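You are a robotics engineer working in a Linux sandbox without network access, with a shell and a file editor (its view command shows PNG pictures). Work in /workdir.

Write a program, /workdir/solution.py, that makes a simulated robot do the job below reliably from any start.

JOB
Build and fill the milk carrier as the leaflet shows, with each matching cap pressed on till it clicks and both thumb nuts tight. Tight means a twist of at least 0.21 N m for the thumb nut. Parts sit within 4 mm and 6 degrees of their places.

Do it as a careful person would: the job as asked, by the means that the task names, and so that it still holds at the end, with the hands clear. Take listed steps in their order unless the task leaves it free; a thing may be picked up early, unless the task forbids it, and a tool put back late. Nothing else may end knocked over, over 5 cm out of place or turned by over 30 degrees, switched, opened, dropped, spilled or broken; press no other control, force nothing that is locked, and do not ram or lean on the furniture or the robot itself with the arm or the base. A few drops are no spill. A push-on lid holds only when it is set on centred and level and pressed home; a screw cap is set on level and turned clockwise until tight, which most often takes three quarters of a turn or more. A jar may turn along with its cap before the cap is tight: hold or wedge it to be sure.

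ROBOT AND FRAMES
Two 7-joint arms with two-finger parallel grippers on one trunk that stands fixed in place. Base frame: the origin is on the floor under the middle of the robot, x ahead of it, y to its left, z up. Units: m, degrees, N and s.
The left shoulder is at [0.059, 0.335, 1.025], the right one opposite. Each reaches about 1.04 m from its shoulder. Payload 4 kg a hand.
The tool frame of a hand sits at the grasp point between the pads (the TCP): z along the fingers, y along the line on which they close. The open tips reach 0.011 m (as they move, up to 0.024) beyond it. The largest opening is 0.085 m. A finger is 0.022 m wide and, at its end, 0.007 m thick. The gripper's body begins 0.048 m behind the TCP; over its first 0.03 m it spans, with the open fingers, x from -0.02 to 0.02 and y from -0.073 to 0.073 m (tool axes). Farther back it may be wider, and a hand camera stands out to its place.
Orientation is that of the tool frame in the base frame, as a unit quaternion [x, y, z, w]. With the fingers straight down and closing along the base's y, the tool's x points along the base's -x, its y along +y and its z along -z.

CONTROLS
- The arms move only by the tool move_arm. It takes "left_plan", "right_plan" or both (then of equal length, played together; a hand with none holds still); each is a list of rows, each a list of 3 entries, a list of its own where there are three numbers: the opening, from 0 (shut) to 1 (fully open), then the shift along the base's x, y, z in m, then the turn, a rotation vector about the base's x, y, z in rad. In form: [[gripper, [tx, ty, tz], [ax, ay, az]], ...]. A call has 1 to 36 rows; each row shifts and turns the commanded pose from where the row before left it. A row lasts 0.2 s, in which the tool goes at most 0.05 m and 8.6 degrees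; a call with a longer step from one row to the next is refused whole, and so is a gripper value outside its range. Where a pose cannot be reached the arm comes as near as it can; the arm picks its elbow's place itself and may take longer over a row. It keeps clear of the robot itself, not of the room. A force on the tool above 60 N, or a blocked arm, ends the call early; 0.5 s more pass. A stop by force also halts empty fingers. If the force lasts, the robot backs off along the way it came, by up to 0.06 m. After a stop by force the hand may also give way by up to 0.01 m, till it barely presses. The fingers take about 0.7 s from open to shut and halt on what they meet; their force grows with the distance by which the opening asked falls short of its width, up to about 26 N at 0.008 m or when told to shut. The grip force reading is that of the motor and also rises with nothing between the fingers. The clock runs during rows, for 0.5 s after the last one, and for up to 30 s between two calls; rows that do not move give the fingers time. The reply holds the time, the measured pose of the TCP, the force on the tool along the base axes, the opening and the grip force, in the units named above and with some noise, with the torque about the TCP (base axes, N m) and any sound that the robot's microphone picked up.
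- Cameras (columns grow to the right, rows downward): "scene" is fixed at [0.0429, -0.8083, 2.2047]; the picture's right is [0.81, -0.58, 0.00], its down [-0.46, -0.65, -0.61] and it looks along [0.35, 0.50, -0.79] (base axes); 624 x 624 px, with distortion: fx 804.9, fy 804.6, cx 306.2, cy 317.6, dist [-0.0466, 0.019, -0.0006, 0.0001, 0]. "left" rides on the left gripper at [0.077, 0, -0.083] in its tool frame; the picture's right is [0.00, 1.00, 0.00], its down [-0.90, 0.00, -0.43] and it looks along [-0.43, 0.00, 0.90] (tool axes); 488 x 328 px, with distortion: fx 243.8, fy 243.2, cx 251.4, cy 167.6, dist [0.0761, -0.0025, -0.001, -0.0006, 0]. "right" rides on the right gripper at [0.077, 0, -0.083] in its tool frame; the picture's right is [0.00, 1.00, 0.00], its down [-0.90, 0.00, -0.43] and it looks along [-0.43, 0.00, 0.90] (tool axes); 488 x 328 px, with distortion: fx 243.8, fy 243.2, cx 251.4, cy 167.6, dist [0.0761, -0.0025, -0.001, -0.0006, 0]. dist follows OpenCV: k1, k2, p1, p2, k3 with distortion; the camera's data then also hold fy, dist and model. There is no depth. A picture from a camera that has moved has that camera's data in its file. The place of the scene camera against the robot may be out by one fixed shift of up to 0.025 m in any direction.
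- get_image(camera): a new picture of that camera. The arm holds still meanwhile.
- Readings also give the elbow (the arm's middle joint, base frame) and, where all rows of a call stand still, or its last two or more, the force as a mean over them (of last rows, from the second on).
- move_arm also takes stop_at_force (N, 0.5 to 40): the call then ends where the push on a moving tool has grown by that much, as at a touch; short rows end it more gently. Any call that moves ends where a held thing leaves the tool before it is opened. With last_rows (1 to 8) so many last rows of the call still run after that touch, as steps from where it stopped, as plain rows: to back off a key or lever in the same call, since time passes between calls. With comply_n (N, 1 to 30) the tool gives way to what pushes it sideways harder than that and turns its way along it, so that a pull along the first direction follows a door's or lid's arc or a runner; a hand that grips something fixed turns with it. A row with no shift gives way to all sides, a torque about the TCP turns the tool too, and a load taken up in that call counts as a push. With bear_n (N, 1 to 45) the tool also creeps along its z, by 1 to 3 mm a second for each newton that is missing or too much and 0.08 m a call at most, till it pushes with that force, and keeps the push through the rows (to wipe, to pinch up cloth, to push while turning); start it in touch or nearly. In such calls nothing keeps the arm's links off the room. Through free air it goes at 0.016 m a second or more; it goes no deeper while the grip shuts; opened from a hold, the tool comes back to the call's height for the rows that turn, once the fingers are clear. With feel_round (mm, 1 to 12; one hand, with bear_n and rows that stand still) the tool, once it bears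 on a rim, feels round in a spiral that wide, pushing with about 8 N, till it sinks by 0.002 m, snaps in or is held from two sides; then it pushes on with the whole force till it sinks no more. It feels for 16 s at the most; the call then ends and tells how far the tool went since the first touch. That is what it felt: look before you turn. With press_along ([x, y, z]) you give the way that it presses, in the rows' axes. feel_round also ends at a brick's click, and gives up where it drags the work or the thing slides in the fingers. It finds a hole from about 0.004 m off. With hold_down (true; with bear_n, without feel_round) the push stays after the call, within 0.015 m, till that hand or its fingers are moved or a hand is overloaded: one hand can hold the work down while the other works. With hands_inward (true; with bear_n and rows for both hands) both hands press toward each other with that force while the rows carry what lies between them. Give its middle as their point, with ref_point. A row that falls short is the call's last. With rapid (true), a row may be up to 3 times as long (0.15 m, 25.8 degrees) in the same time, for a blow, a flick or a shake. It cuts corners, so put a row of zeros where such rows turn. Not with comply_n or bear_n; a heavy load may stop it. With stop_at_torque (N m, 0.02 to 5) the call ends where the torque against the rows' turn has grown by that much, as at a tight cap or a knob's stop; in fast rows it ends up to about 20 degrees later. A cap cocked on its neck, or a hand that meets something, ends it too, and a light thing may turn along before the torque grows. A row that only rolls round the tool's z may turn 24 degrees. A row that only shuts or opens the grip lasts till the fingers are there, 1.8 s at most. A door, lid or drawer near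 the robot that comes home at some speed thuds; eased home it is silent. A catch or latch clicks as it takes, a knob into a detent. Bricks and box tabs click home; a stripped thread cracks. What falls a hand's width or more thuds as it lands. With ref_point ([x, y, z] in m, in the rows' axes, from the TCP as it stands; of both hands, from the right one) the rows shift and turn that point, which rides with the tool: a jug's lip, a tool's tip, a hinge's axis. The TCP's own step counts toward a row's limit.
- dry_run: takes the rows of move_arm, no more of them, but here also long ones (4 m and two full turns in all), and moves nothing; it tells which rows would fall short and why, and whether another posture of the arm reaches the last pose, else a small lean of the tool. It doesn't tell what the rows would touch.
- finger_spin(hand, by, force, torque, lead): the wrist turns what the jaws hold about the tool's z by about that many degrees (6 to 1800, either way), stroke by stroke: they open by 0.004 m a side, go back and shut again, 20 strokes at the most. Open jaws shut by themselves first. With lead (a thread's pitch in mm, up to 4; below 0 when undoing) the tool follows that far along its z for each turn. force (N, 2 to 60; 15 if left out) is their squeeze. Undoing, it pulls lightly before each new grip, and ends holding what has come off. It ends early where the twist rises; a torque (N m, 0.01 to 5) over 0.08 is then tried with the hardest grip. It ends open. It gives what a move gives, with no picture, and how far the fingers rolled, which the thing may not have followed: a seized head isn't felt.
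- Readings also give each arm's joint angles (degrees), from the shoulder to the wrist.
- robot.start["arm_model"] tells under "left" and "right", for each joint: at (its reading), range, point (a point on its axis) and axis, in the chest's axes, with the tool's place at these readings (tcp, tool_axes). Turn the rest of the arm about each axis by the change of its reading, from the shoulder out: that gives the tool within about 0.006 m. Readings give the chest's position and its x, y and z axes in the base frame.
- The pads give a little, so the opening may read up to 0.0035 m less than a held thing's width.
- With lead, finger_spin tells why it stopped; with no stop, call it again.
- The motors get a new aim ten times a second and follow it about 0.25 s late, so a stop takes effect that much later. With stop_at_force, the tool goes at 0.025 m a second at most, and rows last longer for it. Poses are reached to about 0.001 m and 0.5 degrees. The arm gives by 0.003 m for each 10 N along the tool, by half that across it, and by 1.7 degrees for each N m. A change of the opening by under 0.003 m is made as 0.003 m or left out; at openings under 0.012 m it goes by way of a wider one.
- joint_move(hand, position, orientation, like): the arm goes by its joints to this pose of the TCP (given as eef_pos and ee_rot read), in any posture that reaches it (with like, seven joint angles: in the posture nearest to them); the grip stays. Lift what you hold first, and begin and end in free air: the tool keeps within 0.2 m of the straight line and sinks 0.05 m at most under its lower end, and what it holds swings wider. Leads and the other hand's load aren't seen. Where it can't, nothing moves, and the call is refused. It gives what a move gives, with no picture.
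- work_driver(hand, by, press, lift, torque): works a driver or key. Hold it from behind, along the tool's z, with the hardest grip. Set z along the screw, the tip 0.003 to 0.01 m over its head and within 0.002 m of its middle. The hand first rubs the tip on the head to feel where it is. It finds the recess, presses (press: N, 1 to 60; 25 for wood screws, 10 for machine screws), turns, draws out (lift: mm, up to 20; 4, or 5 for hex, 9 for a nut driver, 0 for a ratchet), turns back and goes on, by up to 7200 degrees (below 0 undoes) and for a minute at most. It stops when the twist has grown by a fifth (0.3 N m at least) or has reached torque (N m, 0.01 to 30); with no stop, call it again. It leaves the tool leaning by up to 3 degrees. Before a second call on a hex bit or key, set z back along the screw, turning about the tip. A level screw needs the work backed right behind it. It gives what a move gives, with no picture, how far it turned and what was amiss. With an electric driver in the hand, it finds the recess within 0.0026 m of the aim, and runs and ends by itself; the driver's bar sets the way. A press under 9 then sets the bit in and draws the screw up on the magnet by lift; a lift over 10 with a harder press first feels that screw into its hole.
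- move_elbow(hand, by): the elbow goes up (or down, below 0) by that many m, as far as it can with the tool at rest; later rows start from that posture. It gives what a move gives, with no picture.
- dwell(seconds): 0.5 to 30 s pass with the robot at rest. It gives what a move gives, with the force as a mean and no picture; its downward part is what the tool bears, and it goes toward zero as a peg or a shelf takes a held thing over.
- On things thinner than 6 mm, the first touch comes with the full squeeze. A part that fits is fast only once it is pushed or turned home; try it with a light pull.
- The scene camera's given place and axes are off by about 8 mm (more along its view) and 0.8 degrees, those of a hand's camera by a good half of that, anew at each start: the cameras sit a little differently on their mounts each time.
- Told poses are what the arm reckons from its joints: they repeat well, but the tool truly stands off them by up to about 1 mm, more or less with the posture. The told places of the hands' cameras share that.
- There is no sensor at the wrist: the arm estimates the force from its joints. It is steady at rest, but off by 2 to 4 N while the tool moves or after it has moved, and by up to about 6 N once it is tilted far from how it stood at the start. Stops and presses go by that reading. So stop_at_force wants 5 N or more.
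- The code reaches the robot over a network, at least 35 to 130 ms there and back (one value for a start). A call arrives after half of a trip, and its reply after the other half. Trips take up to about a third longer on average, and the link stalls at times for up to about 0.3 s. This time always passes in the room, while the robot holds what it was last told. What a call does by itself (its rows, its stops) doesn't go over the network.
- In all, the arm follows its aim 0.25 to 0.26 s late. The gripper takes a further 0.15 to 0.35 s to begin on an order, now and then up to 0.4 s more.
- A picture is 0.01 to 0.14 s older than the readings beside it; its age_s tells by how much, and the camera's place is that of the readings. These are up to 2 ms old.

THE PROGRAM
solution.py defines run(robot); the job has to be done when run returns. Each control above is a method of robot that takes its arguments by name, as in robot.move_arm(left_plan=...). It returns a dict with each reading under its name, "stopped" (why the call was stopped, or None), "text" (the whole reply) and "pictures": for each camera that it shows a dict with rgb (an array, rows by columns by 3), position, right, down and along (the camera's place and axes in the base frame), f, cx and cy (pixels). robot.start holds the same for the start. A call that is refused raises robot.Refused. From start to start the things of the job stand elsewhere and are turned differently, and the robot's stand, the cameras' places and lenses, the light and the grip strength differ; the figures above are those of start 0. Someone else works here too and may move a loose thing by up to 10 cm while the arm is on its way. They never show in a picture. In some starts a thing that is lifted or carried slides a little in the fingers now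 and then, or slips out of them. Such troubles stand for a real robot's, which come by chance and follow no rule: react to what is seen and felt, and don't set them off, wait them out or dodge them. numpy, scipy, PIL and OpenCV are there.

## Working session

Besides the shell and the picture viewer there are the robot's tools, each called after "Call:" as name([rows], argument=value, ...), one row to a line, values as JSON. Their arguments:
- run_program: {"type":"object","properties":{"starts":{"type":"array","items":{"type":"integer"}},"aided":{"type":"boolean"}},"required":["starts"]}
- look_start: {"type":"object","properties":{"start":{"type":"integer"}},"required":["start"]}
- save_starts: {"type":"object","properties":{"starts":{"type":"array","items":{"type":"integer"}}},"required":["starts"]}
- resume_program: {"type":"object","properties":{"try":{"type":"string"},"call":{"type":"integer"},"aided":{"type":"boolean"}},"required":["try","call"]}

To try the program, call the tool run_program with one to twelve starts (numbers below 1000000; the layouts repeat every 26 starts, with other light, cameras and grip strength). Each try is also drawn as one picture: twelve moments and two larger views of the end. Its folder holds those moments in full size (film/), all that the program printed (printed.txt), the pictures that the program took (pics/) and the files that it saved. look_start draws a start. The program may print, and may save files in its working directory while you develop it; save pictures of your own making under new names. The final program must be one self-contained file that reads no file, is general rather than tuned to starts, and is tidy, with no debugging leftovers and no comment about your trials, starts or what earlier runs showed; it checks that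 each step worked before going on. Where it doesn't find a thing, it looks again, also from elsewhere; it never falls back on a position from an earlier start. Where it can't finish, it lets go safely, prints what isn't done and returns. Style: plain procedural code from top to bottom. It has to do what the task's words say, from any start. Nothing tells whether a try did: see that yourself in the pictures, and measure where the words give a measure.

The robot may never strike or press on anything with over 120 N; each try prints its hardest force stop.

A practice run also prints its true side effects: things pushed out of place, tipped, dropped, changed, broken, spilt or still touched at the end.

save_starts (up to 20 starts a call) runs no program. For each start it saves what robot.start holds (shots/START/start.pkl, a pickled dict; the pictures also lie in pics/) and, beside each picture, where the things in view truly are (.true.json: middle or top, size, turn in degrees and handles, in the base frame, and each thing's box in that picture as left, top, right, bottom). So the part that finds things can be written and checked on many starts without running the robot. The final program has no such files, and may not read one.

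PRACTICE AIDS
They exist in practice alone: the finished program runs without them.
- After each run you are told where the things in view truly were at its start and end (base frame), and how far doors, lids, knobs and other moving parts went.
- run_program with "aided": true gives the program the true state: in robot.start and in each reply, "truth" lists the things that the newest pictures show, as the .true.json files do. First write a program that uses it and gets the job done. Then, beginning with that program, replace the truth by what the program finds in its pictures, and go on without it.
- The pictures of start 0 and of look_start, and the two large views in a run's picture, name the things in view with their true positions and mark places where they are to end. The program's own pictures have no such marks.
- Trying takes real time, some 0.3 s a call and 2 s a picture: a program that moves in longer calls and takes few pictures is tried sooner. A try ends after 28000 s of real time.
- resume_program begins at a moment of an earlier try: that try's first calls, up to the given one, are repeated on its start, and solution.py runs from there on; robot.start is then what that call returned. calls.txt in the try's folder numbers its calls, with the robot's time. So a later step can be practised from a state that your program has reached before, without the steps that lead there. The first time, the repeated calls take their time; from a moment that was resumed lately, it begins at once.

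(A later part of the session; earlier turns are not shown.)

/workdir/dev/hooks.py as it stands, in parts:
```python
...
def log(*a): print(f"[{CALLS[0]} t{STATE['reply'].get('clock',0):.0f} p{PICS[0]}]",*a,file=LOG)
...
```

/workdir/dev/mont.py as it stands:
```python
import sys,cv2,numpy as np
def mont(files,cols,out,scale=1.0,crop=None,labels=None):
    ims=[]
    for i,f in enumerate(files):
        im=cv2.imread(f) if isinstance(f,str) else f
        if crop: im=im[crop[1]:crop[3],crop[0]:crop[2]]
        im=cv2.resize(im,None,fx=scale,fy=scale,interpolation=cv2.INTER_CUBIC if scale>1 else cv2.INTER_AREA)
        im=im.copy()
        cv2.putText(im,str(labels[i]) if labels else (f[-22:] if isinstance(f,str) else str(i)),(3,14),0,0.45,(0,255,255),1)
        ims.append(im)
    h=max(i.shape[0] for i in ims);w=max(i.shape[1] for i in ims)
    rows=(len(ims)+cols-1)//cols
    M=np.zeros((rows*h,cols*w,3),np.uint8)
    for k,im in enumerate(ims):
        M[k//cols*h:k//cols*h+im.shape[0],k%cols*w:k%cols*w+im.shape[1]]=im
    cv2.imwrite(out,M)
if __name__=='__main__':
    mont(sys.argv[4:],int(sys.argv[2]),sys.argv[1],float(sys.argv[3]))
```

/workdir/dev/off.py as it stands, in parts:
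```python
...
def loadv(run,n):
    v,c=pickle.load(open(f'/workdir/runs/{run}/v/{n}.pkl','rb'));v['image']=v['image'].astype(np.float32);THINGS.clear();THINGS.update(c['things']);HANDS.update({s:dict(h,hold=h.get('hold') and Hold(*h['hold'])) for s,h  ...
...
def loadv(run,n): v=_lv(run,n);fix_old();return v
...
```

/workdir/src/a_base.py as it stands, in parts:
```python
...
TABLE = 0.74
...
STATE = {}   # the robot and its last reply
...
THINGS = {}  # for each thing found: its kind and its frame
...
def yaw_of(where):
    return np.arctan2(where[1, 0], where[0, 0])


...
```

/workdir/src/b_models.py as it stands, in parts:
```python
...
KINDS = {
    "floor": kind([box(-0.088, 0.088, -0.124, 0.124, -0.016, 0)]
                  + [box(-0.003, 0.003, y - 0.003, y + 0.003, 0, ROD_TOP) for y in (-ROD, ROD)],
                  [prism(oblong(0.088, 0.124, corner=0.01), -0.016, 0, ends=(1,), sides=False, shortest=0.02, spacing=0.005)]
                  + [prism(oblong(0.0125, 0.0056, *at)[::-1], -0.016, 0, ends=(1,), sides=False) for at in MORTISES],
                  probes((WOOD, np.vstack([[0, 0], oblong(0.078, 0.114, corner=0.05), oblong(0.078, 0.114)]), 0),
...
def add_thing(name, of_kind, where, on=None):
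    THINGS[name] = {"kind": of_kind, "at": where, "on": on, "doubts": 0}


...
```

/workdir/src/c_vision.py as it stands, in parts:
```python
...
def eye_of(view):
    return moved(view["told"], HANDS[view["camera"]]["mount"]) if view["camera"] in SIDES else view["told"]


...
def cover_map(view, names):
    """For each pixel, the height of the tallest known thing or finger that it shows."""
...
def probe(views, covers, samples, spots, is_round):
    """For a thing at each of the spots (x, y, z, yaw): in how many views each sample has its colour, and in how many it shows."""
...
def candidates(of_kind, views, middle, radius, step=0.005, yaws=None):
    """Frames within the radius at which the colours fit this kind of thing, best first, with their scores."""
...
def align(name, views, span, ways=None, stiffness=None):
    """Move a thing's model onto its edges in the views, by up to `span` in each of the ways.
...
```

```bash
cd /workdir; cat dev/raw.py; cat dev/off.py; ls runs/036_start141/v | head; python3 dev/raw.py 1.5 2 0 488 0 328 036_start141/1 036_start145/1 036_start146/1 036_start147/1; cat src/b_models.py
```

```text
# raw.py zoom cols x0 x1 y0 y1 RUN/n ... : raw crops of stored views
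import sys;a=sys.argv[1:];exec(open('/workdir/dev/off.py').read())
z=float(a[0]);x0,x1,y0,y1=map(int,a[2:6]);ims=[]
for s in a[6:]:
    r,n=s.split('/');v=loadv(r,int(n));ims.append(cv2.resize(np.clip(v['image'][y0:y1,x0:x1,::-1]*1.3,0,255).astype(np.uint8),None,fx=z,fy=z,interpolation=cv2.INTER_CUBIC))
mont(ims,int(a[1]),'/tmp/m.png',1,labels=[s.split('start')[1] for s in a[6:]])
import sys,os;sys.path.insert(0,'/workdir/dev');os.chdir('/tmp')
exec(open('/workdir/dev/head.py').read())
from mont import mont
class R0: start={}
def ck(run,n): restore(R0,f'/workdir/runs/{run}/ck/{n}.pkl')
def loadv(run,n):
    v,c=pickle.load(open(f'/workdir/runs/{run}/v/{n}.pkl','rb'));v['image']=v['image'].astype(np.float32);THINGS.clear();THINGS.update(c['things']);HANDS.update({s:dict(h,hold=h.get('hold') and Hold(*h['hold'])) for s,h in c['hands'].items()});STATE.update(c['state']);STATE['reply']={};return v
def top(extra=(),s=900):
    T=np.linalg.inv(THINGS['table']['at']);im=np.full((int(.62*s),int(1.2*s),3),60,np.uint8)
    def draw(B,col):
        for b in B:
            c=(T@b@np.array(list(itertools.product((-1,1),(-1,1),(-1,1),(1,)))).T).T
            cv2.polylines(im,[cv2.convexHull(np.c_[-c[:,1]*s+20,(.6-c[:,0])*s].astype(np.int32))],True,col,1)
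    for n,t in THINGS.items(): draw(boxes_of([n])[:4] if t['kind'] in LOOSE else boxes_of([n]),{'red':(0,0,255),'green':(0,255,0)}.get(t.get('paint'),(255,255,255)))
    for B,col in extra: draw(B,col)
    return im
def fix_old():
    for t in THINGS.values(): t.setdefault('on','floor' if t.get('seated') else None);t.setdefault('doubts',0)
_lv=loadv
def loadv(run,n): v=_lv(run,n);fix_old();return v
_ck=ck
def ck(run,n): _ck(run,n);fix_old()
1.pkl
10.pkl
11.pkl
12.pkl
13.pkl
14.pkl
15.pkl
16.pkl
17.pkl
18.pkl

# ---------------------------------------------------------------- the things

# Each colour is a range of log(red / green), log(green / blue) and log brightness, against the table's grey.
COLOURS = {"grey": (-0.07, 0.07, -0.09, 0.09, -1.0, 0.55), "white": (-0.13, 0.12, -0.2, 0.15, 0.08, 9),
           "wood": (0.1, 0.36, 0.2, 0.5, -0.9, 9), "brown": (0.18, 0.45, 0.05, 0.3, -1.2, 0.3),
           "red": (0.42, 9, -0.15, 0.42, -1.6, 9), "green": (-9, -0.2, 0.12, 9, -1.2, 9),
           "olive": (-0.3, -0.03, 0.1, 0.5, -1.3, 0.5), "blue": (-9, -0.22, -9, -0.1, -1.2, 9),
           "yellow": (-0.1, 0.42, 0.55, 9, -0.6, 9), "cream": (-0.15, 0.3, 0.25, 9, 0.35, 9),
           "brass": (0, 0.5, 0.62, 9, -1.4, 9), "dark": (-9, 9, -9, 9, -9, -0.35), "dull": (-0.1, 0.1, -0.12, 0.16, -1.2, 0.6)}


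def colours(*names):
    return sum(2 ** list(COLOURS).index(name) for name in names)


def circle(radius, x=0.0, y=0.0, count=24):
    angles = np.arange(count) * 2 * np.pi / count
    return np.column_stack([x + radius * np.cos(angles), y + radius * np.sin(angles)])


def oblong(half_x, half_y, x=0.0, y=0.0, corner=0.0):
    cut = [(half_x, half_y - corner), (half_x - corner, half_y)] if corner else [(half_x, half_y)]
    half = np.array(cut + [(-a, b) for a, b in cut[::-1]])
    return np.vstack([half, -half]) + [x, y]


def prism(outline, low, high, upright=False, ends=(0, 1), sides=True, spacing=0.004, shortest=0.0):
    """Points on the edges of a prism over a counter-clockwise outline; an upright one lies in the x-z plane.

    Each row holds the point, the edge's direction, the normals of its two faces and their widths.
    """
    outline = np.column_stack([outline, np.zeros(len(outline))])
    steps = np.roll(outline, -1, 0) - outline
    lengths, up = np.linalg.norm(steps, axis=1), np.array([0, 0, 1.0])
    normals = np.cross(unit(steps), up)
    lines = []
    for i, start in enumerate(outline):
        if lengths[i] > shortest:
            lines += [(start + up * (low, high)[end], steps[i], up * (2 * end - 1), normals[i],
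                       np.ptp(outline @ normals[i]), high - low) for end in ends]
        if sides:
            lines.append((start + up * low, up * (high - low), normals[i - 1], normals[i], lengths[i - 1], lengths[i]))
    rows = []
    for start, step, first, second, *widths in lines:
        count = max(1, int(np.linalg.norm(step) / spacing))
        rows += [[*(start + step * (k + 0.5) / count), *unit(step), *first, *second, *widths] for k in range(count)]
    rows = np.array(rows)
    if upright:
        rows[:, :12] = (rows[:, :12].reshape(-1, 4, 3)[:, :, [0, 2, 1]] * [1, -1, 1]).reshape(-1, 12)
    return rows


def ring(radius, height, count=12):
    return prism(circle(radius, count=count), height - 0.005, height, ends=(1,), sides=False)


def probes(*groups):
    """Points with the colours expected there, from (colours, points in plan, height).

    Colours below zero are ones that must not be there. Each group counts alike. The first point is the key one.
    On round things, x points to the camera.
    """
    return np.array([[x, y, z, tint, 1 / len(plan) / len(groups)] for tint, plan, z in groups for x, y in plan])


def kind(boxes, edges, samples=None, height=TABLE, symmetry=0):
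    """`height` is that of its frame on the table, `symmetry` the turn after which it looks the same, 0 for round things."""
    edges = np.vstack(edges)
    return {"boxes": np.array(boxes), "edges": edges, "probes": samples, "height": height, "symmetry": symmetry,
            "radius": np.linalg.norm(edges[:, :2], axis=1).max()}


def cross_edges(places, y0, y1, z, count):
    """Short edges across a board at these places on each side of its middle, closely sampled so that they weigh against its long ones."""
    return np.array([[s * x, y, z, 0, 1, 0, 0, 0, 1, 0, 0, -1, 1, 1]
                     for x in places for s in (-1, 1) for y in np.linspace(y0 + 0.0015, y1 - 0.0015, count)])


def board(length, thickness, height, slots=(), top=()):
    """A plain board, with slots given as (left, right, mouth, end) and with the places of the short edges across its top."""
    edges = [prism(oblong(length / 2, thickness / 2), 0, height), cross_edges([length / 2, *top], -thickness / 2, thickness / 2, height, 9)]
    for left, right, mouth, end in slots:
        slot = prism(oblong((right - left) / 2, abs(end - mouth) / 2, (left + right) / 2, (mouth + end) / 2)[::-1], -thickness / 2, thickness / 2, True, sides=False, spacing=0.002)
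        edges[0] = edges[0][(np.abs(edges[0][:, 2] - mouth) > 1e-4) | (edges[0][:, 0] < left) | (edges[0][:, 0] > right)]
        edges.append(slot[np.abs(slot[:, 2] - mouth) > 0.003])
    return kind([box(-length / 2, length / 2, -thickness / 2, thickness / 2, 0, height)], edges, symmetry=np.pi)


def end_board():
    boxes = [box(-0.083, 0.083, -0.005, 0.005, 0, 0.079), box(-0.0242, 0.0242, -0.005, 0.005, 0.079, 0.16)]
    half = [(0.083, 0), (0.083, 0.079), (0.0242, 0.166)]
    edges = [prism(half + [(-x, z) for x, z in half[::-1]], -0.005, 0.005, True)]
    edges[0] = edges[0][(edges[0][:, 2] < 0.162) | (np.abs(edges[0][:, 0]) > 0.011)]
    for s in (-1, 1):
        boxes += [beam([s * 0.0623, 0, 0.065], [s * 0.0038, 0, 0.152], [0, 0.005, 0, 0.025]),
                  box(s * 0.01, s * 0.0242, -0.005, 0.005, 0.16, 0.166), box(s * 0.0285, s * 0.0515, -0.005, 0.005, -0.012, 0),
                  box(s * 0.0075, s * 0.063, 0.005, 0.011, 0, 0.071), box(s * 0.075, s * 0.083, 0.005, 0.011, 0, 0.071)]
        edges.append(prism(oblong(0.0277, 0.003, s * 0.0353, 0.008), 0, 0.071, ends=(1,), sides=False, shortest=0.01))
    edges += [cross_edges([x], -0.005, 0.005, z, 7) for x, z in ((0.01, 0.1603), (0.0101, 0.1633), (0.0242, 0.165), (0.083, 0.0783))]
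    edges += [cross_edges([0.0831], -0.005, 0.011, 0.0005, 9), cross_edges([0.008, 0.063, 0.0757, 0.0815], 0.006, 0.011, 0.071, 4)]
    return kind(boxes, edges, height=TABLE + 0.012, symmetry=2 * np.pi)


def bore(radius, low, high, count=8):
    """The rims of a round hole, as far as they can be seen from its two ends."""
    return prism(circle(radius, count=count)[::-1], low, high, sides=False)


def disc(radius, tint, boxes, edges):
    return kind(boxes, edges, probes((tint, circle(0.65 * radius, count=8), 0.016), (colours("dull"), circle(radius + 0.016, count=12), 0.007)))


def patch(places, heights, depth):
    return list(itertools.product(places, (-depth, depth), heights))


def pad_strips():
    """The light strips on the sides of the shut pads, with x toward the wrist and z toward the camera."""
    edges = np.vstack([prism(oblong(0.017, 0.0025, -0.0037, s * 0.00323), 0, 0.011, ends=(1,), sides=False, spacing=0.0015) for s in (-1, 1)])
    edges[:, 9:] = 0, 0, -1, 1, 1
    return kind([box(-0.024, 0.01, -0.005, 0.005, 0, 0.001)], [edges], symmetry=np.pi)


GREY, WHITE, WOOD, BLUE, OLIVE = map(colours, ("grey", "white", "wood", "blue", "olive"))
PAINT = colours("red", "green")
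MORTISES = [(x, y) for x in (-0.04, 0.04) for y in (-0.091, 0.091)]
ROD, ROD_TOP = 0.108, 0.193
SHEET, PADS = frame(tilt=(0, 30 * DEG)), frame(tilt=(0, 90 * DEG))
KINDS = {
    "floor": kind([box(-0.088, 0.088, -0.124, 0.124, -0.016, 0)]
                  + [box(-0.003, 0.003, y - 0.003, y + 0.003, 0, ROD_TOP) for y in (-ROD, ROD)],
                  [prism(oblong(0.088, 0.124, corner=0.01), -0.016, 0, ends=(1,), sides=False, shortest=0.02, spacing=0.005)]
                  + [prism(oblong(0.0125, 0.0056, *at)[::-1], -0.016, 0, ends=(1,), sides=False) for at in MORTISES],
                  probes((WOOD, np.vstack([[0, 0], oblong(0.078, 0.114, corner=0.05), oblong(0.078, 0.114)]), 0),
                         (-WOOD, oblong(0.1, 0.136, corner=0.05), -0.008), (colours("dark"), MORTISES, 0)),
                  TABLE + 0.016, np.pi),
    "rack": kind([box(-0.1, 0.1, -0.089, 0.182, 0, 0.018)],
                 [prism(oblong(0.1, 0.1355, y=0.0465), 0, 0.018, ends=(1,), sides=False, spacing=0.006)],
                 probes((colours("wood", "brown"), [(0, 0)] + [(x, y) for x in (-0.02, 0.02) for y in (0.11, 0.158)], 0.06),
                        (OLIVE, [(x, y) for x in (0, -0.07, 0.07) for y in (0.036, 0.07)], 0.07),
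                        (WOOD, [(x, y) for x in (-0.092, 0.092) for y in (-0.08, -0.04, 0.02, 0.06)], 0.02),
                        (GREY, [(x, y) for x in (-0.118, 0.118) for y in (-0.07, 0, 0.06)] + [(-0.06, -0.1), (0.06, -0.1)], 0.01)),
                 symmetry=2 * np.pi),
    "table": kind([box(-0.4, 0.8, 0, 0.2, 0, 1.0), box(0, 0.8, -1.2, 0, -0.05, -0.001)],
                  [prism([(0, 0), (0, -0.8), (0.001, -0.001), (0.5, 0)], -0.001, 0, ends=(1,), sides=False, spacing=0.012)],
                  probes((GREY, [(0.025, -0.025), (0.15, -0.025), (0.3, -0.025), (0.45, -0.025)], 0),
                         (GREY, [(0.015, -0.1 * k) for k in range(1, 9)], 0),
                         (-GREY, [(0.1 * k, 0.012) for k in range(5)], 0),
                         (-GREY, [(-0.015, -0.1 * k) for k in range(1, 9)], 0)), symmetry=2 * np.pi),
    "leaflet": kind([SHEET @ box(0, 0.004, -0.21, 0.21, 0, 0.3)],
                    [prism([(0, 0.21), (0, -0.21), (0.001, -0.21), (0.001, 0.21)], 0, 0.001, ends=(1,), sides=False, shortest=0.1, spacing=0.008)],
                    probes((WHITE, [(0.007, 0.05 * k) for k in (0, -4, -3, -2, -1, 1, 2, 3, 4)], 0.012),
                           (GREY, [(-0.012, 0.05 * k) for k in range(-4, 5)], 0),
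                           (WHITE, [(0.03, -0.203), (0.03, 0.203)], 0.052), (GREY, [(0.02, -0.225), (0.02, 0.225)], 0.035)),
                    symmetry=2 * np.pi),
    "pads": pad_strips(),
    "end board": end_board(),
    "long divider": board(0.171, 0.012, 0.06, [(x - 0.0035, x + 0.0035, 0.06, 0.03) for x in (-0.018, 0.018)], (0.013, 0.023)),
    "side board": board(0.171, 0.008, 0.07),
    "short divider": board(0.128, 0.006, 0.06, [(-0.0065, 0.0065, 0, 0.03)]),
    "block": kind([box(-0.026, 0.026, -0.0115, 0.0115, 0, 0.098), box(-0.006, 0.006, -0.006, 0.006, 0.098, 0.104)],
                  [prism(circle(0.004, count=16) + np.repeat(oblong(0.0228, 0.0087), 4, 0), 0.001, 0.099, ends=()),
                   prism(oblong(0.0267, 0.0126, corner=0.003), 0.001, 0.099, sides=False, spacing=0.002, shortest=0.01), ring(0.0085, 0.104, 20)],
                  probes((BLUE, np.vstack([[0, 0], oblong(0.02, 0.007)]), 0.04), (BLUE, oblong(0.02, 0.007), 0.099), (WHITE, [(0, 0)], 0.104),
                         (-BLUE, oblong(0.036, 0.022, corner=0.015), 0.11)), symmetry=np.pi),
    "bottle": kind(cylinder(0.027, 0, 0.1) + cylinder(0.022, 0.1, 0.116) + cylinder(0.0165, 0.116, 0.14),
                   [ring(0.0166, 0.1396, 36), prism(circle(0.0271), 0.043, 0.084, spacing=0.006), prism(circle(0.0268), 0.001, 0.04, ends=(0,), sides=False)],
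                   probes((PAINT, [(0.026, 0), (0.023, -0.013), (0.023, 0.013)], 0.052), (PAINT, [(0.026, 0), (0.017, -0.019), (0.017, 0.019)], 0.075),
                          (-PAINT, [(0.027, 0)], 0.015), (-PAINT, [(0.025, 0), (0, -0.034), (0, 0.034)], 0.1),
                          (WHITE | GREY, circle(0.012, count=6), 0.14), (WHITE, circle(0.012, count=6), 0.14))),
    "cap": disc(0.02, PAINT, cylinder(0.02, 0, 0.016), [prism(circle(0.02), 0, 0.016), bore(0.0175, 0, 0.014, 24)[::2]]),
    "nut": disc(0.014, colours("yellow", "cream"), cylinder(0.014, 0.006, 0.016) + cylinder(0.007, 0, 0.006),
                [prism(circle(0.014), 0.006, 0.016), prism(circle(0.007, count=16), 0, 0.006, ends=(0,)), bore(0.0035, 0, 0.016)]),
    "bar": kind([box(-0.12, 0.12, -0.0085, 0.0085, 0, 0.016)],
                [prism(oblong(0.12, 0.0085), 0, 0.016)] + [bore(0.004, 0, 0.016, 16) + np.eye(14)[0] * x for x in (-ROD, ROD)],
                probes((colours("brown"), [(0.023 * k, 0) for k in (0, -5, -4, -3, -2, -1, 1, 2, 3, 4, 5)], 0.014),
                       (colours("dull"), [(x, y) for x in (-0.09, 0, 0.09) for y in (-0.022, 0.022)], 0.008),
                       (colours("dull"), [(-0.132, 0), (0.132, 0)], 0.008)), symmetry=np.pi),
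}
# For each part, colours (below zero: ones that must not show) and points at its skin that have them. The lettering tells which way up a side board is.
DYES = {"end board": [(-GREY, patch((-0.06, 0, 0.06), (0.01, 0.04, 0.08), 0.005) + patch((0,), (0.115, 0.15), 0.005))],
        "long divider": [(-GREY, patch((-0.08, -0.04, 0, 0.04, 0.08), (0.005, 0.055), 0.005))],
        "side board": [(OLIVE, patch((-0.08, -0.04, 0, 0.04, 0.08), (0.005, 0.065), 0.003)), (-OLIVE, patch(np.arange(-5.5, 6) / 100, (0.029,), 0.004))],
        "short divider": [(-GREY, patch((-0.058, -0.02, 0.02, 0.058), (0.005, 0.055), 0.002))],
        "bar": [(-GREY, patch(np.linspace(-0.115, 0.115, 9), (0.003, 0.013), 0.005))],
        "block": [(BLUE, patch((-0.022, 0.022), (0.004, 0.035, 0.065, 0.096), 0.009)), (-BLUE, patch((-0.004, 0.004), (0.102,), 0.004))],
        "bottle": [(PAINT, [(x, y, z) for x, y in circle(0.026, count=12) for z in (0.048, 0.079)])],
        "cap": [(PAINT, [(x, y, z) for x, y in circle(0.017, count=8) for z in (0.003, 0.013)])],
        "nut": [(colours("yellow", "cream", "brass"), [(x, y, z) for x, y in circle(0.0115, count=8) for z in (0.008, 0.014)])]}
# The boards in the rack: name, kind and the place of each one's foot.
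RACK = [("short divider 1", "short divider", -0.068, 0.005), ("short divider 2", "short divider", -0.036, 0.005),
        ("long divider", "long divider", 0.0, 0.005), ("side board 1", "side board", 0.036, 0.005),
        ("side board 2", "side board", 0.07, 0.005), ("end board 1", "end board", 0.11, 0.018), ("end board 2", "end board", 0.158, 0.018)]
PLAIN = ("long divider", "side board", "short divider", "bar")
LOOSE = {"block": 2, "bottle": 4, "bar": 1, "cap": 4, "nut": 2}


def add_thing(name, of_kind, where, on=None):
    THINGS[name] = {"kind": of_kind, "at": where, "on": on, "doubts": 0}


def named(of_kind):
    return sorted(name for name, thing in THINGS.items() if thing["kind"] == of_kind)


def members(name):
    """A thing and the parts that it carries, as the rack and the floor do."""
    return [name] + [part for part, thing in THINGS.items() if thing["on"] == name]


def loose_things():
    held = [hand["holds"] for hand in HANDS.values()]
    return [name for name, thing in THINGS.items() if thing["kind"] in LOOSE and not thing["on"] and name not in held]


def is_astray(name):
    """Whether a part is neither in the rack or the carrier nor upright on the table."""
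    where = THINGS[name]["at"]
    return not THINGS[name]["on"] and (where[2, 2] < 0.998 or where[2, 3] > model_of(name)["height"] + 0.003)


def set_frame(name, where):
    shift = where @ np.linalg.inv(THINGS[name]["at"])
    for part in members(name):
        THINGS[part]["at"] = shift @ THINGS[part]["at"]


def model_of(name):
    return KINDS[THINGS[name]["kind"]]


def boxes_of(names):
    return np.concatenate([NOTHING] + [THINGS[name]["at"] @ model_of(name)["boxes"] for name in names])


def boxes_but(*names):
    return boxes_of([name for name in THINGS if name not in names])
```

View /tmp/m.png

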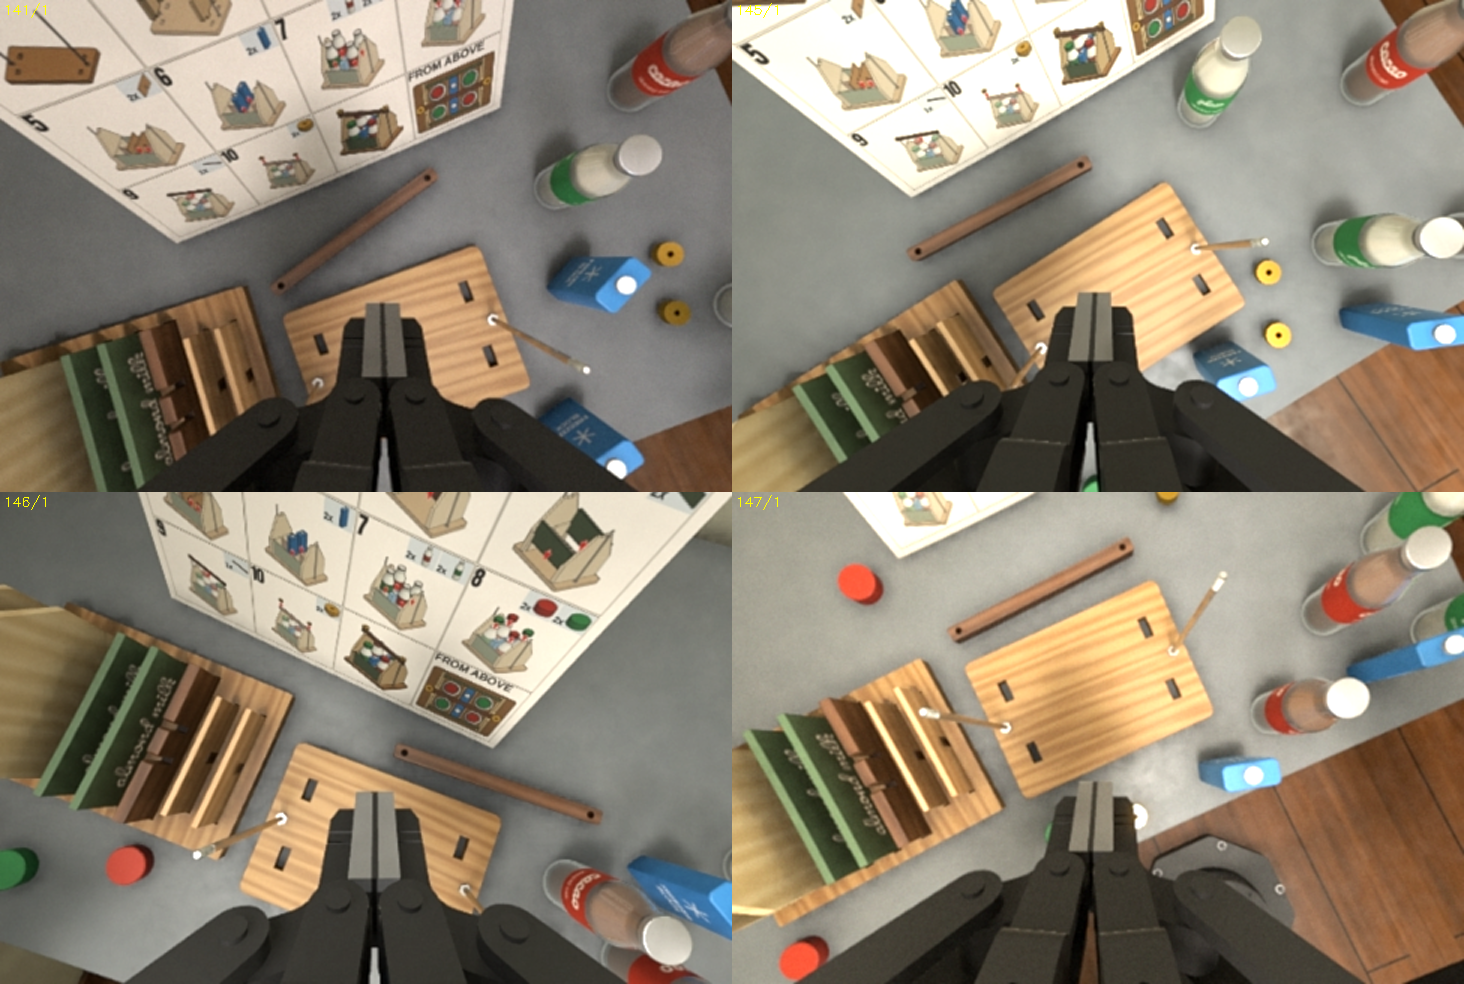

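```bash
cd /workdir; cat dev/head.py; cat dev/hooks.py | head -150; cat dev/wrapper.py; cat > /tmp/fl.py <<'E'
exec(open('/workdir/dev/off.py').read())
import glob,re
runs=sorted(os.path.basename(os.path.dirname(os.path.dirname(p))) for p in glob.glob('/workdir/runs/0[23]*/v/1.pkl'))
seen=set()
for r in runs:
    s=r.split('start')[1]
    txt=open(f'/workdir/runs/{r}/log.txt').read()
    if s in seen or 'search floor' not in txt[:1500]: continue
    seen.add(s)
    v=loadv(r,1)
    THINGS.clear()
    for k in ('left grey','right grey'): STATE.pop(k,None)
    e=eye_of(v); t=e[:3,3]+e[:3,2]*(TABLE-e[2,3])/e[2,2]
    out=[]
    for where,score in itertools.islice(candidates('floor',[v],t,0.4,step=0.01),6):
        add_thing('trial','floor',where); share=align('trial',[v],0.012)[0]; a=THINGS.pop('trial')['at']
        out.append((round(score+share,2),round(score,2),round(share,2),int(a[0,3]*1000),int(a[1,3]*1000)))
    out.sort(reverse=True)
    best=out[0]; alt=[o for o in out if np.hypot(o[3]-best[3],o[4]-best[4])>60][:1]
    print(r,np.round(t[:2]*1000),[tuple(map(float,o)) for o in [best]+alt])
E
OMP_NUM_THREADS=1 python3 /tmp/fl.py
```

```text
import glob
_keep=globals().get('run')
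for _f in sorted(glob.glob('/workdir/src/*.py'))+['/workdir/dev/hooks.py']: exec(compile(open(_f).read(),_f,'exec'))
run=_keep
# development hooks, exec'd after src in the same namespace
import time,pickle,os,sys,traceback
np.set_printoptions(precision=4,suppress=True,linewidth=200)
LOG=open('log.txt','w',buffering=1)
MINWALL=[9];CALLS=[0];PICS=[0];VIEWS=[]
def log(*a): print(f"[{CALLS[0]} t{STATE['reply'].get('clock',0):.0f} p{PICS[0]}]",*a,file=LOG)
def r3(x,n=1): return np.round(np.asarray(x,float),n).tolist()
def fr(f): return f"{r3(f[:3,3]*1000)} rot{r3(Rotation.from_matrix(f[:3,:3]).as_rotvec()/DEG)}"
class Spy:
    def __init__(s,r): s._r=r;s.start=r.start;s.Refused=r.Refused
    def __getattr__(s,n):
        f=getattr(s._r,n)
        def g(**k):
            try: rep=f(**k)
            except s.Refused as e: log('REFUSED',n,str(e)[:300]);print('REF',n,CALLS[0]);raise
            CALLS[0]+=1;CPU[n]=CPU.get(n,0)+1
            if n=='get_image': PICS[0]+=1
            elif n=='dry_run': pass
            else:
                opts={a:(r3(b,0) if a=='like' else b) for a,b in k.items() if 'plan' not in a and a not in ('position','orientation')};sides=[h for h in SIDES if h+'_plan' in k or k.get('hand')==h]
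                extra={a:b for a,b in rep.items() if not a.startswith(('left','right','chest')) and a not in('text','pictures','truth','clock','stopped')}
                for h in sides:
                    w=''
                    if 'table' in THINGS: w=-placed(np.linalg.inv(THINGS['table']['at']),rep[h+'_elbow'])[1];MINWALL[0]=min(MINWALL[0],w);w=f"wall {w:.2f}"
                    print(f"   [{CALLS[0]} t{rep['clock']:.0f}] {n} {h} {len(k.get(h+'_plan',[]))} {opts} pos{r3(np.array(rep[h+'_eef_pos'])*1000)} F{r3(rep[h+'_ft_force'])} op{rep[h+'_opening']*1000:.1f} j{[round(a) for a in rep[h+'_joint angles']]} ez{rep[h+'_elbow'][2]:.2f} {w} {(rep['stopped'] or '')[:75]} {({a:b for a,b in extra.items() if not a.startswith('stopped')}) or ''}",file=LOG)
            if 'truth' in rep: STATE['truth']=rep['truth']
            return rep
        return g
def overlay(v,names=None,z=2):
    im=cv2.resize(np.clip(v['image'][:,:,::-1]*1.2,0,255).astype(np.uint8),None,fx=z,fy=z,interpolation=cv2.INTER_CUBIC)
    for n in names or THINGS:
        s=trace(v,n,0.001)
        if not s: continue
        pl,w=peaks(s,np.zeros(len(s['pixels'])),1.5)
        for p,a,b in zip(s['pixels'],pl,w):
            cv2.circle(im,tuple((((p+.5)*z-.5)*16).astype(int).tolist()),14,(0,255,0) if b>.3 and abs(a)<.8 else (255,0,255),-1,cv2.LINE_AA,4)
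    return im
def state(full=False):
    import copy
    return copy.deepcopy({'things':THINGS,'hands':{s:dict(h,hold=h['hold'] and tuple(h['hold'])) for s,h in HANDS.items()},'state':{k:v for k,v in STATE.items() if k not in('robot','reply') and (full or k!='survey')},'calls':CALLS[0],'pics':PICS[0]})
def checkpoint(tag=''):
    os.makedirs('ck',exist_ok=True);pickle.dump(state(True),open(f'ck/{CALLS[0]}.pkl','wb'));log('CHECKPOINT',CALLS[0],tag)
def restore(robot,path):
    c=pickle.load(open(path,'rb'));STATE.clear();STATE.update(c['state'],robot=robot,reply=robot.start);THINGS.clear();THINGS.update(c['things']);HANDS.update({s:dict(h,hold=h.get('hold') and Hold(*h['hold'])) for s,h in c['hands'].items()});CALLS[0]=c['calls'];PICS[0]=c['pics'];STATE.setdefault('misses',0);[t.setdefault('doubts',0) for t in THINGS.values()]
_snap=snap
def snap(camera):
    v=_snap(camera);v['n']=PICS[0];os.makedirs('v',exist_ok=True)
    pickle.dump((dict(v,image=v['image'].astype(np.uint8)),state()),open(f"v/{PICS[0]}.pkl",'wb'));return v
def wrap(name,before=None,after=None):
    if name not in globals(): return
    f=globals()[name]
    def g(*a,**k):
        c=before(*a,**k) if before else None;t=time.process_time()
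        r=f(*a,**k)
        if after: after(r,c,time.process_time()-t,*a,**k)
        return r
    globals()[name]=g
def _al(r,c,t,name,views,span,*a,**k):
    if a and len(a[0])==1: return
    if name!='trial' and len(views)<4 and STATE.get('ceiling')==CRUISE: log('align',name,[v.get('n') for v in views],span,'share %.2f'%r[0],'sig',r3(r[1]*1000,2),'d',fr(np.linalg.inv(c)@THINGS[name]['at']))
wrap('align',lambda name,*a,**k:THINGS[name]['at'].copy(),_al)
wrap('search',None,lambda r,c,t,k,n,*a,**kw:log('search',k,n,[r3(w[:2,3]*1000,0) for w in r],'%.1fs'%t))
wrap('plan',None,lambda r,c,t,n,*a,**kw:CPU.update(plan=CPU.get('plan',0)+t))
STATE.setdefault('misses',0)
CPU={}
wrap('take',lambda n,r:log('TAKE',n,r['side'],round(r['merit']*1000,1),'grip',fr(r['grip']),'to',fr(r['way'][-1]) if 'way' in r else 'pass'),lambda r,*a:log('took',r))
wrap('set_aside',lambda n,*a,**k:log('SET ASIDE',n),lambda *a,**k:checkpoint_here('aside'))
wrap('find_again',lambda n,*a:log('FIND AGAIN',n))
wrap('shift_floor',lambda g:log('SLIDE',fr(g)))
wrap('route',None,lambda r,c,t,*a:log('route %.1fs'%t) if t>1.5 else 0)
wrap('calibrate',None,lambda r,c,t,*a:log('mounts',[r3(HANDS[s]['mount']*1000) for s in SIDES]))
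def truth_errors():
    out=[]
    for t in STATE.get('truth',STATE['robot'].start.get('truth',[])):
        for key,k in (('floor','floor'),('end b','end board'),('side b','side board'),('long','long divider'),('short','short divider'),('block','block'),('bottle','bottle'),('bar','bar'),('nut','nut')):
            if key in t['name']:
                c=[(placed(T['at'],[0,0.003 if k=='end board' else 0,0])[:2]-t['centre'][:2])*1000 for T in THINGS.values() if T['kind']==k]
                out.append(round(float(min(np.linalg.norm(c,axis=1))),1) if c else None)
    return out

def checkpoint_here(tag=''):
    take_reply(STATE['robot'].dwell(seconds=0.5));checkpoint(tag)
def guarded(f,*a):
    try: f(*a);return True
    except Exception:
        print('CRASH',traceback.format_exc()[-80:]);open("trace.txt","a").write(traceback.format_exc())
        try: checkpoint_here('failed');snap('scene')
        except Exception: pass
wrap('seat_part',lambda k,s,*a:log('SEAT',k,fr(s)),lambda r,c,t,k,*a:checkpoint_here('seated '+k))
wrap('lower',None,lambda r,c,t,side,seat,*a:log('part',fr(np.linalg.inv(seat)@held_at(side))))
wrap('steer',None,lambda r,c,t,side,w:log('steered',fr(np.linalg.inv(w)@held_at(side))))

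def _ll(r,c,t,side,view,ground=None):
    d=np.linalg.inv(c)@HANDS[side]['grip']
    if np.abs(d-np.eye(4)).max()>1e-6: log('SLID',HANDS[side]['holds'],fr(d),'grounded' if ground else '')
wrap('look_at_load',lambda side,*a:HANDS[side]['grip'].copy(),_ll)

def _rec(name,side):
    log('DROPPED',name,fr(THINGS[name]['at']),'floor',fr(THINGS['floor']['at']),STATE['reply'].get('heard'));print('DROP',name,CALLS[0],'z',round((THINGS[name]['at'][2,3]-TABLE)*1000));checkpoint_here('dropped');snap('scene')
wrap('recover',_rec)
wrap('withdraw',lambda *a:(log('WITHDRAW'),print('WD',CALLS[0])))
wrap('find_again',lambda n,*a:print('FA',n,CALLS[0]))
MERIT=[0]
wrap('likeliest',None,lambda r,*a:MERIT.__setitem__(0,r[1]))
def _lf(r,c,t,n,m,rad):
    log('LOOKED',n,r,'merit %.2f'%MERIT[0],fr(THINGS[n]['at']),'views',c+1,PICS[0],'%.0fs'%t);pickle.dump((n,c+1,PICS[0],m,None),open(f'set{c+1}.pkl','wb'))
    at=THINGS[n]['at'];print('LF',n,CALLS[0],'%.2f'%MERIT[0],f"tilt{np.degrees(np.arccos(np.clip(at[2,2],-1,1))):.0f} z{(lowest_of(boxes_of([n]))-TABLE)*1000:.0f}" if r else 'none')
wrap('look_for',lambda *a:PICS[0],_lf)
wrap('hand_over',lambda n,t:log('HAND OVER',n,t['side'],'at',fr(t['meeting']),'grip',fr(t['grip'])),lambda r,c,t,n,*a:(log('handed',r),print('HO',r,CALLS[0])))
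wrap('plan_aside',None,lambda r,c,t,n,*a:log('plan aside',n,[g['side'] for g in r[0]],'%.0fs'%t))
wrap('close_on',None,lambda r,*a:r or print('MISS',CALLS[0]))
def crashlog(name):
    f=globals()[name]
    def g(*a):
        try: return f(*a)
        except Trouble: raise
        except Exception as e:
            if type(e).__name__!='Enough': print('CRASH',CALLS[0],repr(e)[:90]);open('trace.txt','a').write(traceback.format_exc());checkpoint('crash')
            raise
    globals()[name]=g
for _n in ('survey','make_room','build','clear_hands','complete'): crashlog(_n)
wrap('put_down',lambda s,w:log('PUT DOWN',fr(w)))
wrap('survey',None,lambda *a:checkpoint_here('survey'))
wrap('make_room',None,lambda *a:checkpoint_here('room'))
wrap('tighten',None,lambda r,c,t,n:log('TIGHT',n))
def _tr(s,*a):
    Exception.__init__(s,*a)
    if type(s) in (Trouble,Blocked):
        print('TROUBLE',CALLS[0],str(a[0])[:70]);log('TROUBLE',a[0]);open('trace.txt','a').write(''.join(traceback.format_stack()[-14:]));checkpoint('trouble')
Trouble.__init__=_tr
_run=run
def run(robot):
    robot=Spy(robot)
    if robot.start.get('clock',0)>1:
        begin(robot);restore(robot,open('/workdir/dev/resume.txt').read().strip());globals()['begin']=lambda r:None
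        STATE.setdefault('clicks',0);STATE.setdefault('wall',THINGS['table']['at'])
        _ch=clear_hands
        def first(): globals()['clear_hands']=_ch
        globals()['clear_hands']=first
        if len(members('floor'))>1: globals()['make_room']=lambda:None
    guarded(_run,robot)
    print(CALLS,PICS,round(time.process_time()),'wall',round(MINWALL[0],2),'jm',CPU.get('joint_move',0))
020_start0 [694. 105.] [(1.86, 0.87, 0.99, 699.0, 14.0), (1.3, 0.68, 0.62, 760.0, 443.0)]
020_start15 [685. 435.] [(1.18, 0.67, 0.5, 498.0, 612.0), (0.9, 0.67, 0.23, 577.0, 564.0)]
020_start8 [ 372. -612.] [(1.72, 0.89, 0.83, 401.0, -592.0), (1.27, 0.71, 0.55, 597.0, -403.0)]
024_start60 [ 472. -510.] [(1.67, 0.85, 0.82, 408.0, -587.0), (1.14, 0.7, 0.44, 537.0, -458.0)]
025_start78 [697.  89.] [(1.53, 0.82, 0.71, 692.0, 22.0), (1.33, 0.75, 0.58, 736.0, 292.0)]
025_start79 [603.  -9.] [(1.63, 0.92, 0.71, 702.0, -9.0), (1.26, 0.76, 0.5, 716.0, 172.0)]
025_start81 [702. -92.] [(1.47, 0.89, 0.58, 715.0, -92.0), (1.23, 0.71, 0.52, 688.0, 207.0)]
025_start82 [ 626. -129.] [(1.74, 0.92, 0.82, 706.0, -25.0), (1.3, 0.75, 0.55, 702.0, 183.0)]
025_start83 [690. 107.] [(1.74, 0.74, 1.0, 695.0, 40.0), (1.03, 0.67, 0.35, 711.0, 222.0)]
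025_start84 [619.  30.] [(1.31, 0.76, 0.56, 698.0, -33.0), (1.23, 0.74, 0.49, 708.0, 148.0)]
032_start1 [682.  18.] [(1.89, 0.89, 1.0, 706.0, -2.0), (1.28, 0.74, 0.55, 725.0, 192.0)]
032_start10 [709. -30.] [(1.82, 0.85, 0.97, 705.0, -79.0), (1.01, 0.7, 0.31, 702.0, 101.0)]
032_start12 [ 503. -469.] [(1.8, 0.88, 0.91, 437.0, -620.0), (1.11, 0.71, 0.4, 664.0, -481.0)]
032_start2 [684. -41.] [(1.51, 0.89, 0.62, 708.0, -78.0), (1.24, 0.71, 0.53, 695.0, 109.0)]
032_start3 [683. -82.] [(1.84, 0.85, 0.99, 720.0, -88.0), (1.03, 0.69, 0.33, 704.0, 302.0)]
032_start4 [591. -78.] [(1.92, 0.92, 1.0, 705.0, -28.0), (1.15, 0.74, 0.42, 702.0, 195.0)]
032_start5 [642.  71.] [(1.37, 0.8, 0.57, 695.0, 35.0), (1.26, 0.7, 0.56, 765.0, 205.0)]
032_start9 [641.  29.] [(1.6, 0.87, 0.73, 687.0, -19.0), (1.34, 0.68, 0.66, 703.0, 412.0)]
033_start105 [648.  13.] [(1.59, 0.9, 0.69, 710.0, -7.0), (1.29, 0.7, 0.6, 748.0, 379.0)]
033_start106 [619. -93.] [(1.92, 0.92, 1.0, 710.0, -80.0), (1.2, 0.78, 0.42, 704.0, 101.0)]
033_start107 [696. -89.] [(1.89, 0.89, 1.0, 712.0, -89.0), (1.27, 0.78, 0.49, 651.0, 208.0)]
033_start108 [700. -46.] [(1.84, 0.84, 1.0, 698.0, -29.0), (1.3, 0.71, 0.59, 696.0, 118.0)]
033_start109 [651. 112.] [(1.83, 0.83, 1.0, 700.0, 35.0), (1.19, 0.71, 0.49, 772.0, 209.0)]
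033_start110 [609.  70.] [(1.9, 0.92, 0.99, 701.0, -32.0), (1.24, 0.71, 0.53, 701.0, 122.0)]
033_start111 [594. -67.] [(1.56, 0.85, 0.72, 712.0, -79.0), (1.52, 0.66, 0.86, 763.0, 234.0)]
033_start112 [ 325. -585.] [(1.62, 0.9, 0.72, 410.0, -590.0), (1.22, 0.69, 0.53, 617.0, -414.0)]
033_start116 [ 452. -537.] [(1.49, 0.85, 0.64, 441.0, -633.0), (1.38, 0.69, 0.7, 760.0, -352.0)]
033_start119 [570. 471.] [(1.77, 0.88, 0.89, 625.0, 436.0), (1.44, 0.69, 0.74, 494.0, 563.0)]
033_start123 [ 480. -487.] [(1.69, 0.86, 0.83, 400.0, -602.0), (1.07, 0.75, 0.32, 607.0, -510.0)]
033_start126 [ 396. -607.] [(1.89, 0.92, 0.97, 431.0, -630.0), (1.47, 0.83, 0.64, 638.0, -442.0)]
034_start130 [626.  23.] [(1.47, 0.85, 0.62, 695.0, 18.0), (1.25, 0.69, 0.56, 738.0, 408.0)]
034_start131 [681.  20.] [(1.54, 0.82, 0.72, 712.0, -11.0), (1.31, 0.72, 0.59, 748.0, 380.0)]
034_start132 [ 649. -103.] [(1.85, 0.92, 0.93, 710.0, -76.0), (1.41, 0.85, 0.57, 706.0, 106.0)]
034_start133 [704. -86.] [(1.82, 0.82, 1.0, 715.0, -90.0), (1.14, 0.71, 0.43, 694.0, 94.0)]
034_start134 [ 656. -101.] [(1.5, 0.9, 0.6, 710.0, -17.0), (1.26, 0.8, 0.46, 699.0, 202.0)]
034_start135 [639.  91.] [(1.45, 0.79, 0.66, 690.0, 47.0), (1.24, 0.75, 0.49, 761.0, 215.0)]
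034_start136 [624. -85.] [(1.92, 0.92, 1.0, 703.0, -31.0), (1.29, 0.69, 0.61, 711.0, 242.0)]
034_start137 [ 702. -102.] [(1.81, 0.82, 0.99, 701.0, -79.0), (1.15, 0.67, 0.48, 722.0, 99.0)]
036_start138 [ 513. -508.] [(1.72, 0.72, 1.0, 407.0, -583.0), (0.94, 0.7, 0.24, 491.0, -497.0)]
036_start139 [662. -58.] [(1.89, 0.9, 0.99, 689.0, -6.0), (1.05, 0.7, 0.35, 690.0, 292.0)]
036_start140 [716.  17.] [(1.42, 0.76, 0.66, 698.0, -74.0), (1.25, 0.69, 0.56, 718.0, 376.0)]
036_start141 [802.  15.] [(1.35, 0.67, 0.68, 746.0, 235.0), (1.11, 0.7, 0.41, 816.0, 182.0)]
036_start142 [ 487. -455.] [(1.92, 0.92, 1.0, 443.0, -622.0), (1.32, 0.79, 0.53, 688.0, -425.0)]
036_start143 [730. -24.] [(1.62, 0.74, 0.88, 711.0, -82.0), (1.18, 0.68, 0.5, 731.0, 81.0)]
036_start144 [701. -10.] [(1.4, 0.72, 0.69, 694.0, -93.0), (1.07, 0.73, 0.34, 766.0, 60.0)]
036_start145 [673. 469.] [(1.28, 0.68, 0.59, 483.0, 632.0), (1.11, 0.69, 0.42, 564.0, 606.0)]
036_start146 [822. -40.] [(1.38, 0.77, 0.61, 754.0, 196.0), (1.26, 0.69, 0.57, 726.0, 328.0)]
036_start147 [614.  74.] [(1.75, 0.78, 0.97, 682.0, 68.0), (1.19, 0.76, 0.43, 681.0, 261.0)]
```

```bash
cd /workdir; cat > /tmp/fl.py <<'E'
exec(open('/workdir/dev/off.py').read())
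import glob,re
runs=sorted(os.path.basename(os.path.dirname(os.path.dirname(p))) for p in glob.glob('/workdir/runs/0[23]*/v/1.pkl'))
seen=set()
for r in runs:
    s=r.split('start')[1]
    txt=open(f'/workdir/runs/{r}/log.txt').read()
    if s in seen or 'search floor' not in txt[:1500]: continue
    seen.add(s)
    v=loadv(r,1)
    THINGS.clear()
    for k in ('left grey','right grey'): STATE.pop(k,None)
    e=eye_of(v); t=e[:3,3]+e[:3,2]*(TABLE-e[2,3])/e[2,2]
    out=[];cov=[cover_map(v,[])];S=KINDS['floor']['probes']
    for where,score in itertools.islice(candidates('floor',[v],t,0.4,step=0.01),6):
        add_thing('trial','floor',where); sh=[align('trial',[v],sp)[0] for sp in (0.016,0.008,0.004)]; a=THINGS.pop('trial')['at']
        h,n=probe([v],cov,S,np.array([[*a[:3,3],yaw_of(a)]]),False); sc=(((h+.1)/(n+.2))@S[:,4])[0]
        out.append((round(sc+sh[-1],2),round(sc,2),round(sh[0],2),round(sh[-1],2),int(a[0,3]*1000),int(a[1,3]*1000)))
    out.sort(reverse=True)
    best=out[0]; alt=[o for o in out if np.hypot(o[4]-best[4],o[5]-best[5])>20][:1]
    print(s,*[' '.join(map(str,o))+' |' for o in [best]+alt])
E
OMP_NUM_THREADS=1 python3 /tmp/fl.py
```

```text
0 1.86 0.87 0.99 0.99 699 14 | 1.24 0.6 0.63 0.64 759 443 |
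15 1.04 0.53 0.5 0.5 498 612 | 0.79 0.49 0.3 0.3 535 620 |
8 1.71 0.89 0.83 0.82 401 -592 | 1.22 0.76 0.45 0.45 532 -465 |
60 1.65 0.85 0.77 0.8 408 -587 | 1.13 0.67 0.46 0.45 537 -458 |
78 1.53 0.83 0.71 0.71 692 22 | 1.17 0.64 0.52 0.53 739 405 |
79 1.56 0.85 0.71 0.72 702 -9 | 1.12 0.64 0.49 0.48 715 172 |
81 1.32 0.75 0.58 0.57 715 -96 | 1.05 0.67 0.36 0.38 661 92 |
82 1.75 0.92 0.82 0.83 706 -25 | 1.14 0.76 0.48 0.38 703 156 |
83 1.88 0.88 1.0 1.0 695 40 | 1.08 0.72 0.33 0.35 711 222 |
84 1.61 0.92 0.58 0.7 696 -33 | 1.15 0.64 0.49 0.51 708 148 |
1 1.89 0.89 1.0 1.0 706 -2 | 1.21 0.7 0.53 0.51 755 387 |
10 1.83 0.85 0.97 0.98 705 -79 | 0.99 0.62 0.31 0.37 702 101 |
12 1.8 0.88 0.91 0.91 437 -620 | 1.01 0.68 0.29 0.33 643 -506 |
2 1.43 0.82 0.62 0.61 708 -78 | 1.05 0.52 0.52 0.53 695 109 |
3 1.92 0.92 0.99 1.0 720 -88 | 0.88 0.57 0.31 0.32 663 216 |
4 1.92 0.92 1.0 1.0 705 -28 | 0.89 0.55 0.3 0.34 750 187 |
5 1.41 0.85 0.58 0.56 698 35 | 1.12 0.57 0.55 0.55 765 205 |
9 1.61 0.89 0.73 0.72 687 -19 | 1.27 0.58 0.67 0.69 703 426 |
105 1.61 0.92 0.8 0.69 710 -7 | 1.26 0.65 0.64 0.61 764 378 |
106 1.92 0.92 1.0 1.0 710 -80 | 1.33 0.61 0.53 0.72 739 175 |
107 1.89 0.89 1.0 1.0 712 -89 | 1.2 0.71 0.49 0.49 651 208 |
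108 1.84 0.84 1.0 1.0 698 -29 | 1.3 0.71 0.59 0.59 696 118 |
109 1.9 0.9 1.0 1.0 700 35 | 1.07 0.59 0.5 0.49 772 209 |
110 1.81 0.83 0.99 0.98 701 -32 | 1.17 0.57 0.59 0.59 709 185 |
111 1.56 0.85 0.72 0.71 712 -82 | 1.39 0.53 0.86 0.86 763 234 |
112 1.62 0.88 0.74 0.74 410 -589 | 1.16 0.62 0.54 0.55 617 -414 |
116 1.56 0.92 0.62 0.64 441 -633 | 1.36 0.58 0.41 0.77 686 -490 |
119 1.76 0.86 0.89 0.89 625 436 | 1.34 0.59 0.74 0.76 494 563 |
123 1.68 0.85 0.83 0.83 400 -602 | 0.98 0.58 0.41 0.41 544 -528 |
126 1.8 0.83 0.97 0.97 431 -630 | 1.15 0.52 0.64 0.64 638 -442 |
130 1.55 0.92 0.63 0.63 695 18 | 1.15 0.65 0.53 0.5 728 408 |
131 1.53 0.82 0.72 0.71 712 -14 | 1.23 0.63 0.6 0.6 749 394 |
132 1.85 0.92 0.93 0.93 710 -76 | 1.3 0.76 0.56 0.54 706 106 |
133 1.89 0.89 1.0 1.0 715 -90 | 1.0 0.57 0.41 0.43 694 94 |
134 1.38 0.78 0.6 0.6 710 -17 | 1.1 0.71 0.4 0.39 701 149 |
135 1.56 0.9 0.65 0.66 690 47 | 1.13 0.61 0.3 0.52 365 -94 |
136 1.92 0.92 1.0 1.0 703 -31 | 1.43 0.63 0.83 0.8 712 203 |
137 1.84 0.86 0.99 0.98 701 -79 | 0.96 0.46 0.5 0.5 830 221 |
138 1.74 0.74 1.0 1.0 407 -583 | 0.92 0.66 0.26 0.26 545 -460 |
139 1.88 0.89 0.99 0.99 689 -6 | 1.25 0.67 0.24 0.58 683 275 |
140 1.4 0.76 0.65 0.64 698 -74 | 1.13 0.6 0.57 0.54 729 376 |
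141 1.24 0.57 0.68 0.67 746 235 | 1.0 0.49 0.29 0.51 749 191 |
142 1.92 0.92 1.0 1.0 443 -622 | 1.27 0.75 0.53 0.52 688 -425 |
143 1.63 0.74 0.89 0.9 711 -82 | 1.14 0.64 0.5 0.5 731 81 |
144 1.46 0.79 0.69 0.67 694 -93 | 1.06 0.72 0.33 0.35 716 74 |
145 1.13 0.53 0.59 0.6 483 632 | 0.96 0.52 0.44 0.44 566 608 |
146 1.16 0.6 0.57 0.56 726 328 | 1.12 0.51 0.61 0.61 754 196 |
147 1.88 0.92 0.97 0.96 681 68 | 1.09 0.65 0.23 0.44 369 -91 |
```

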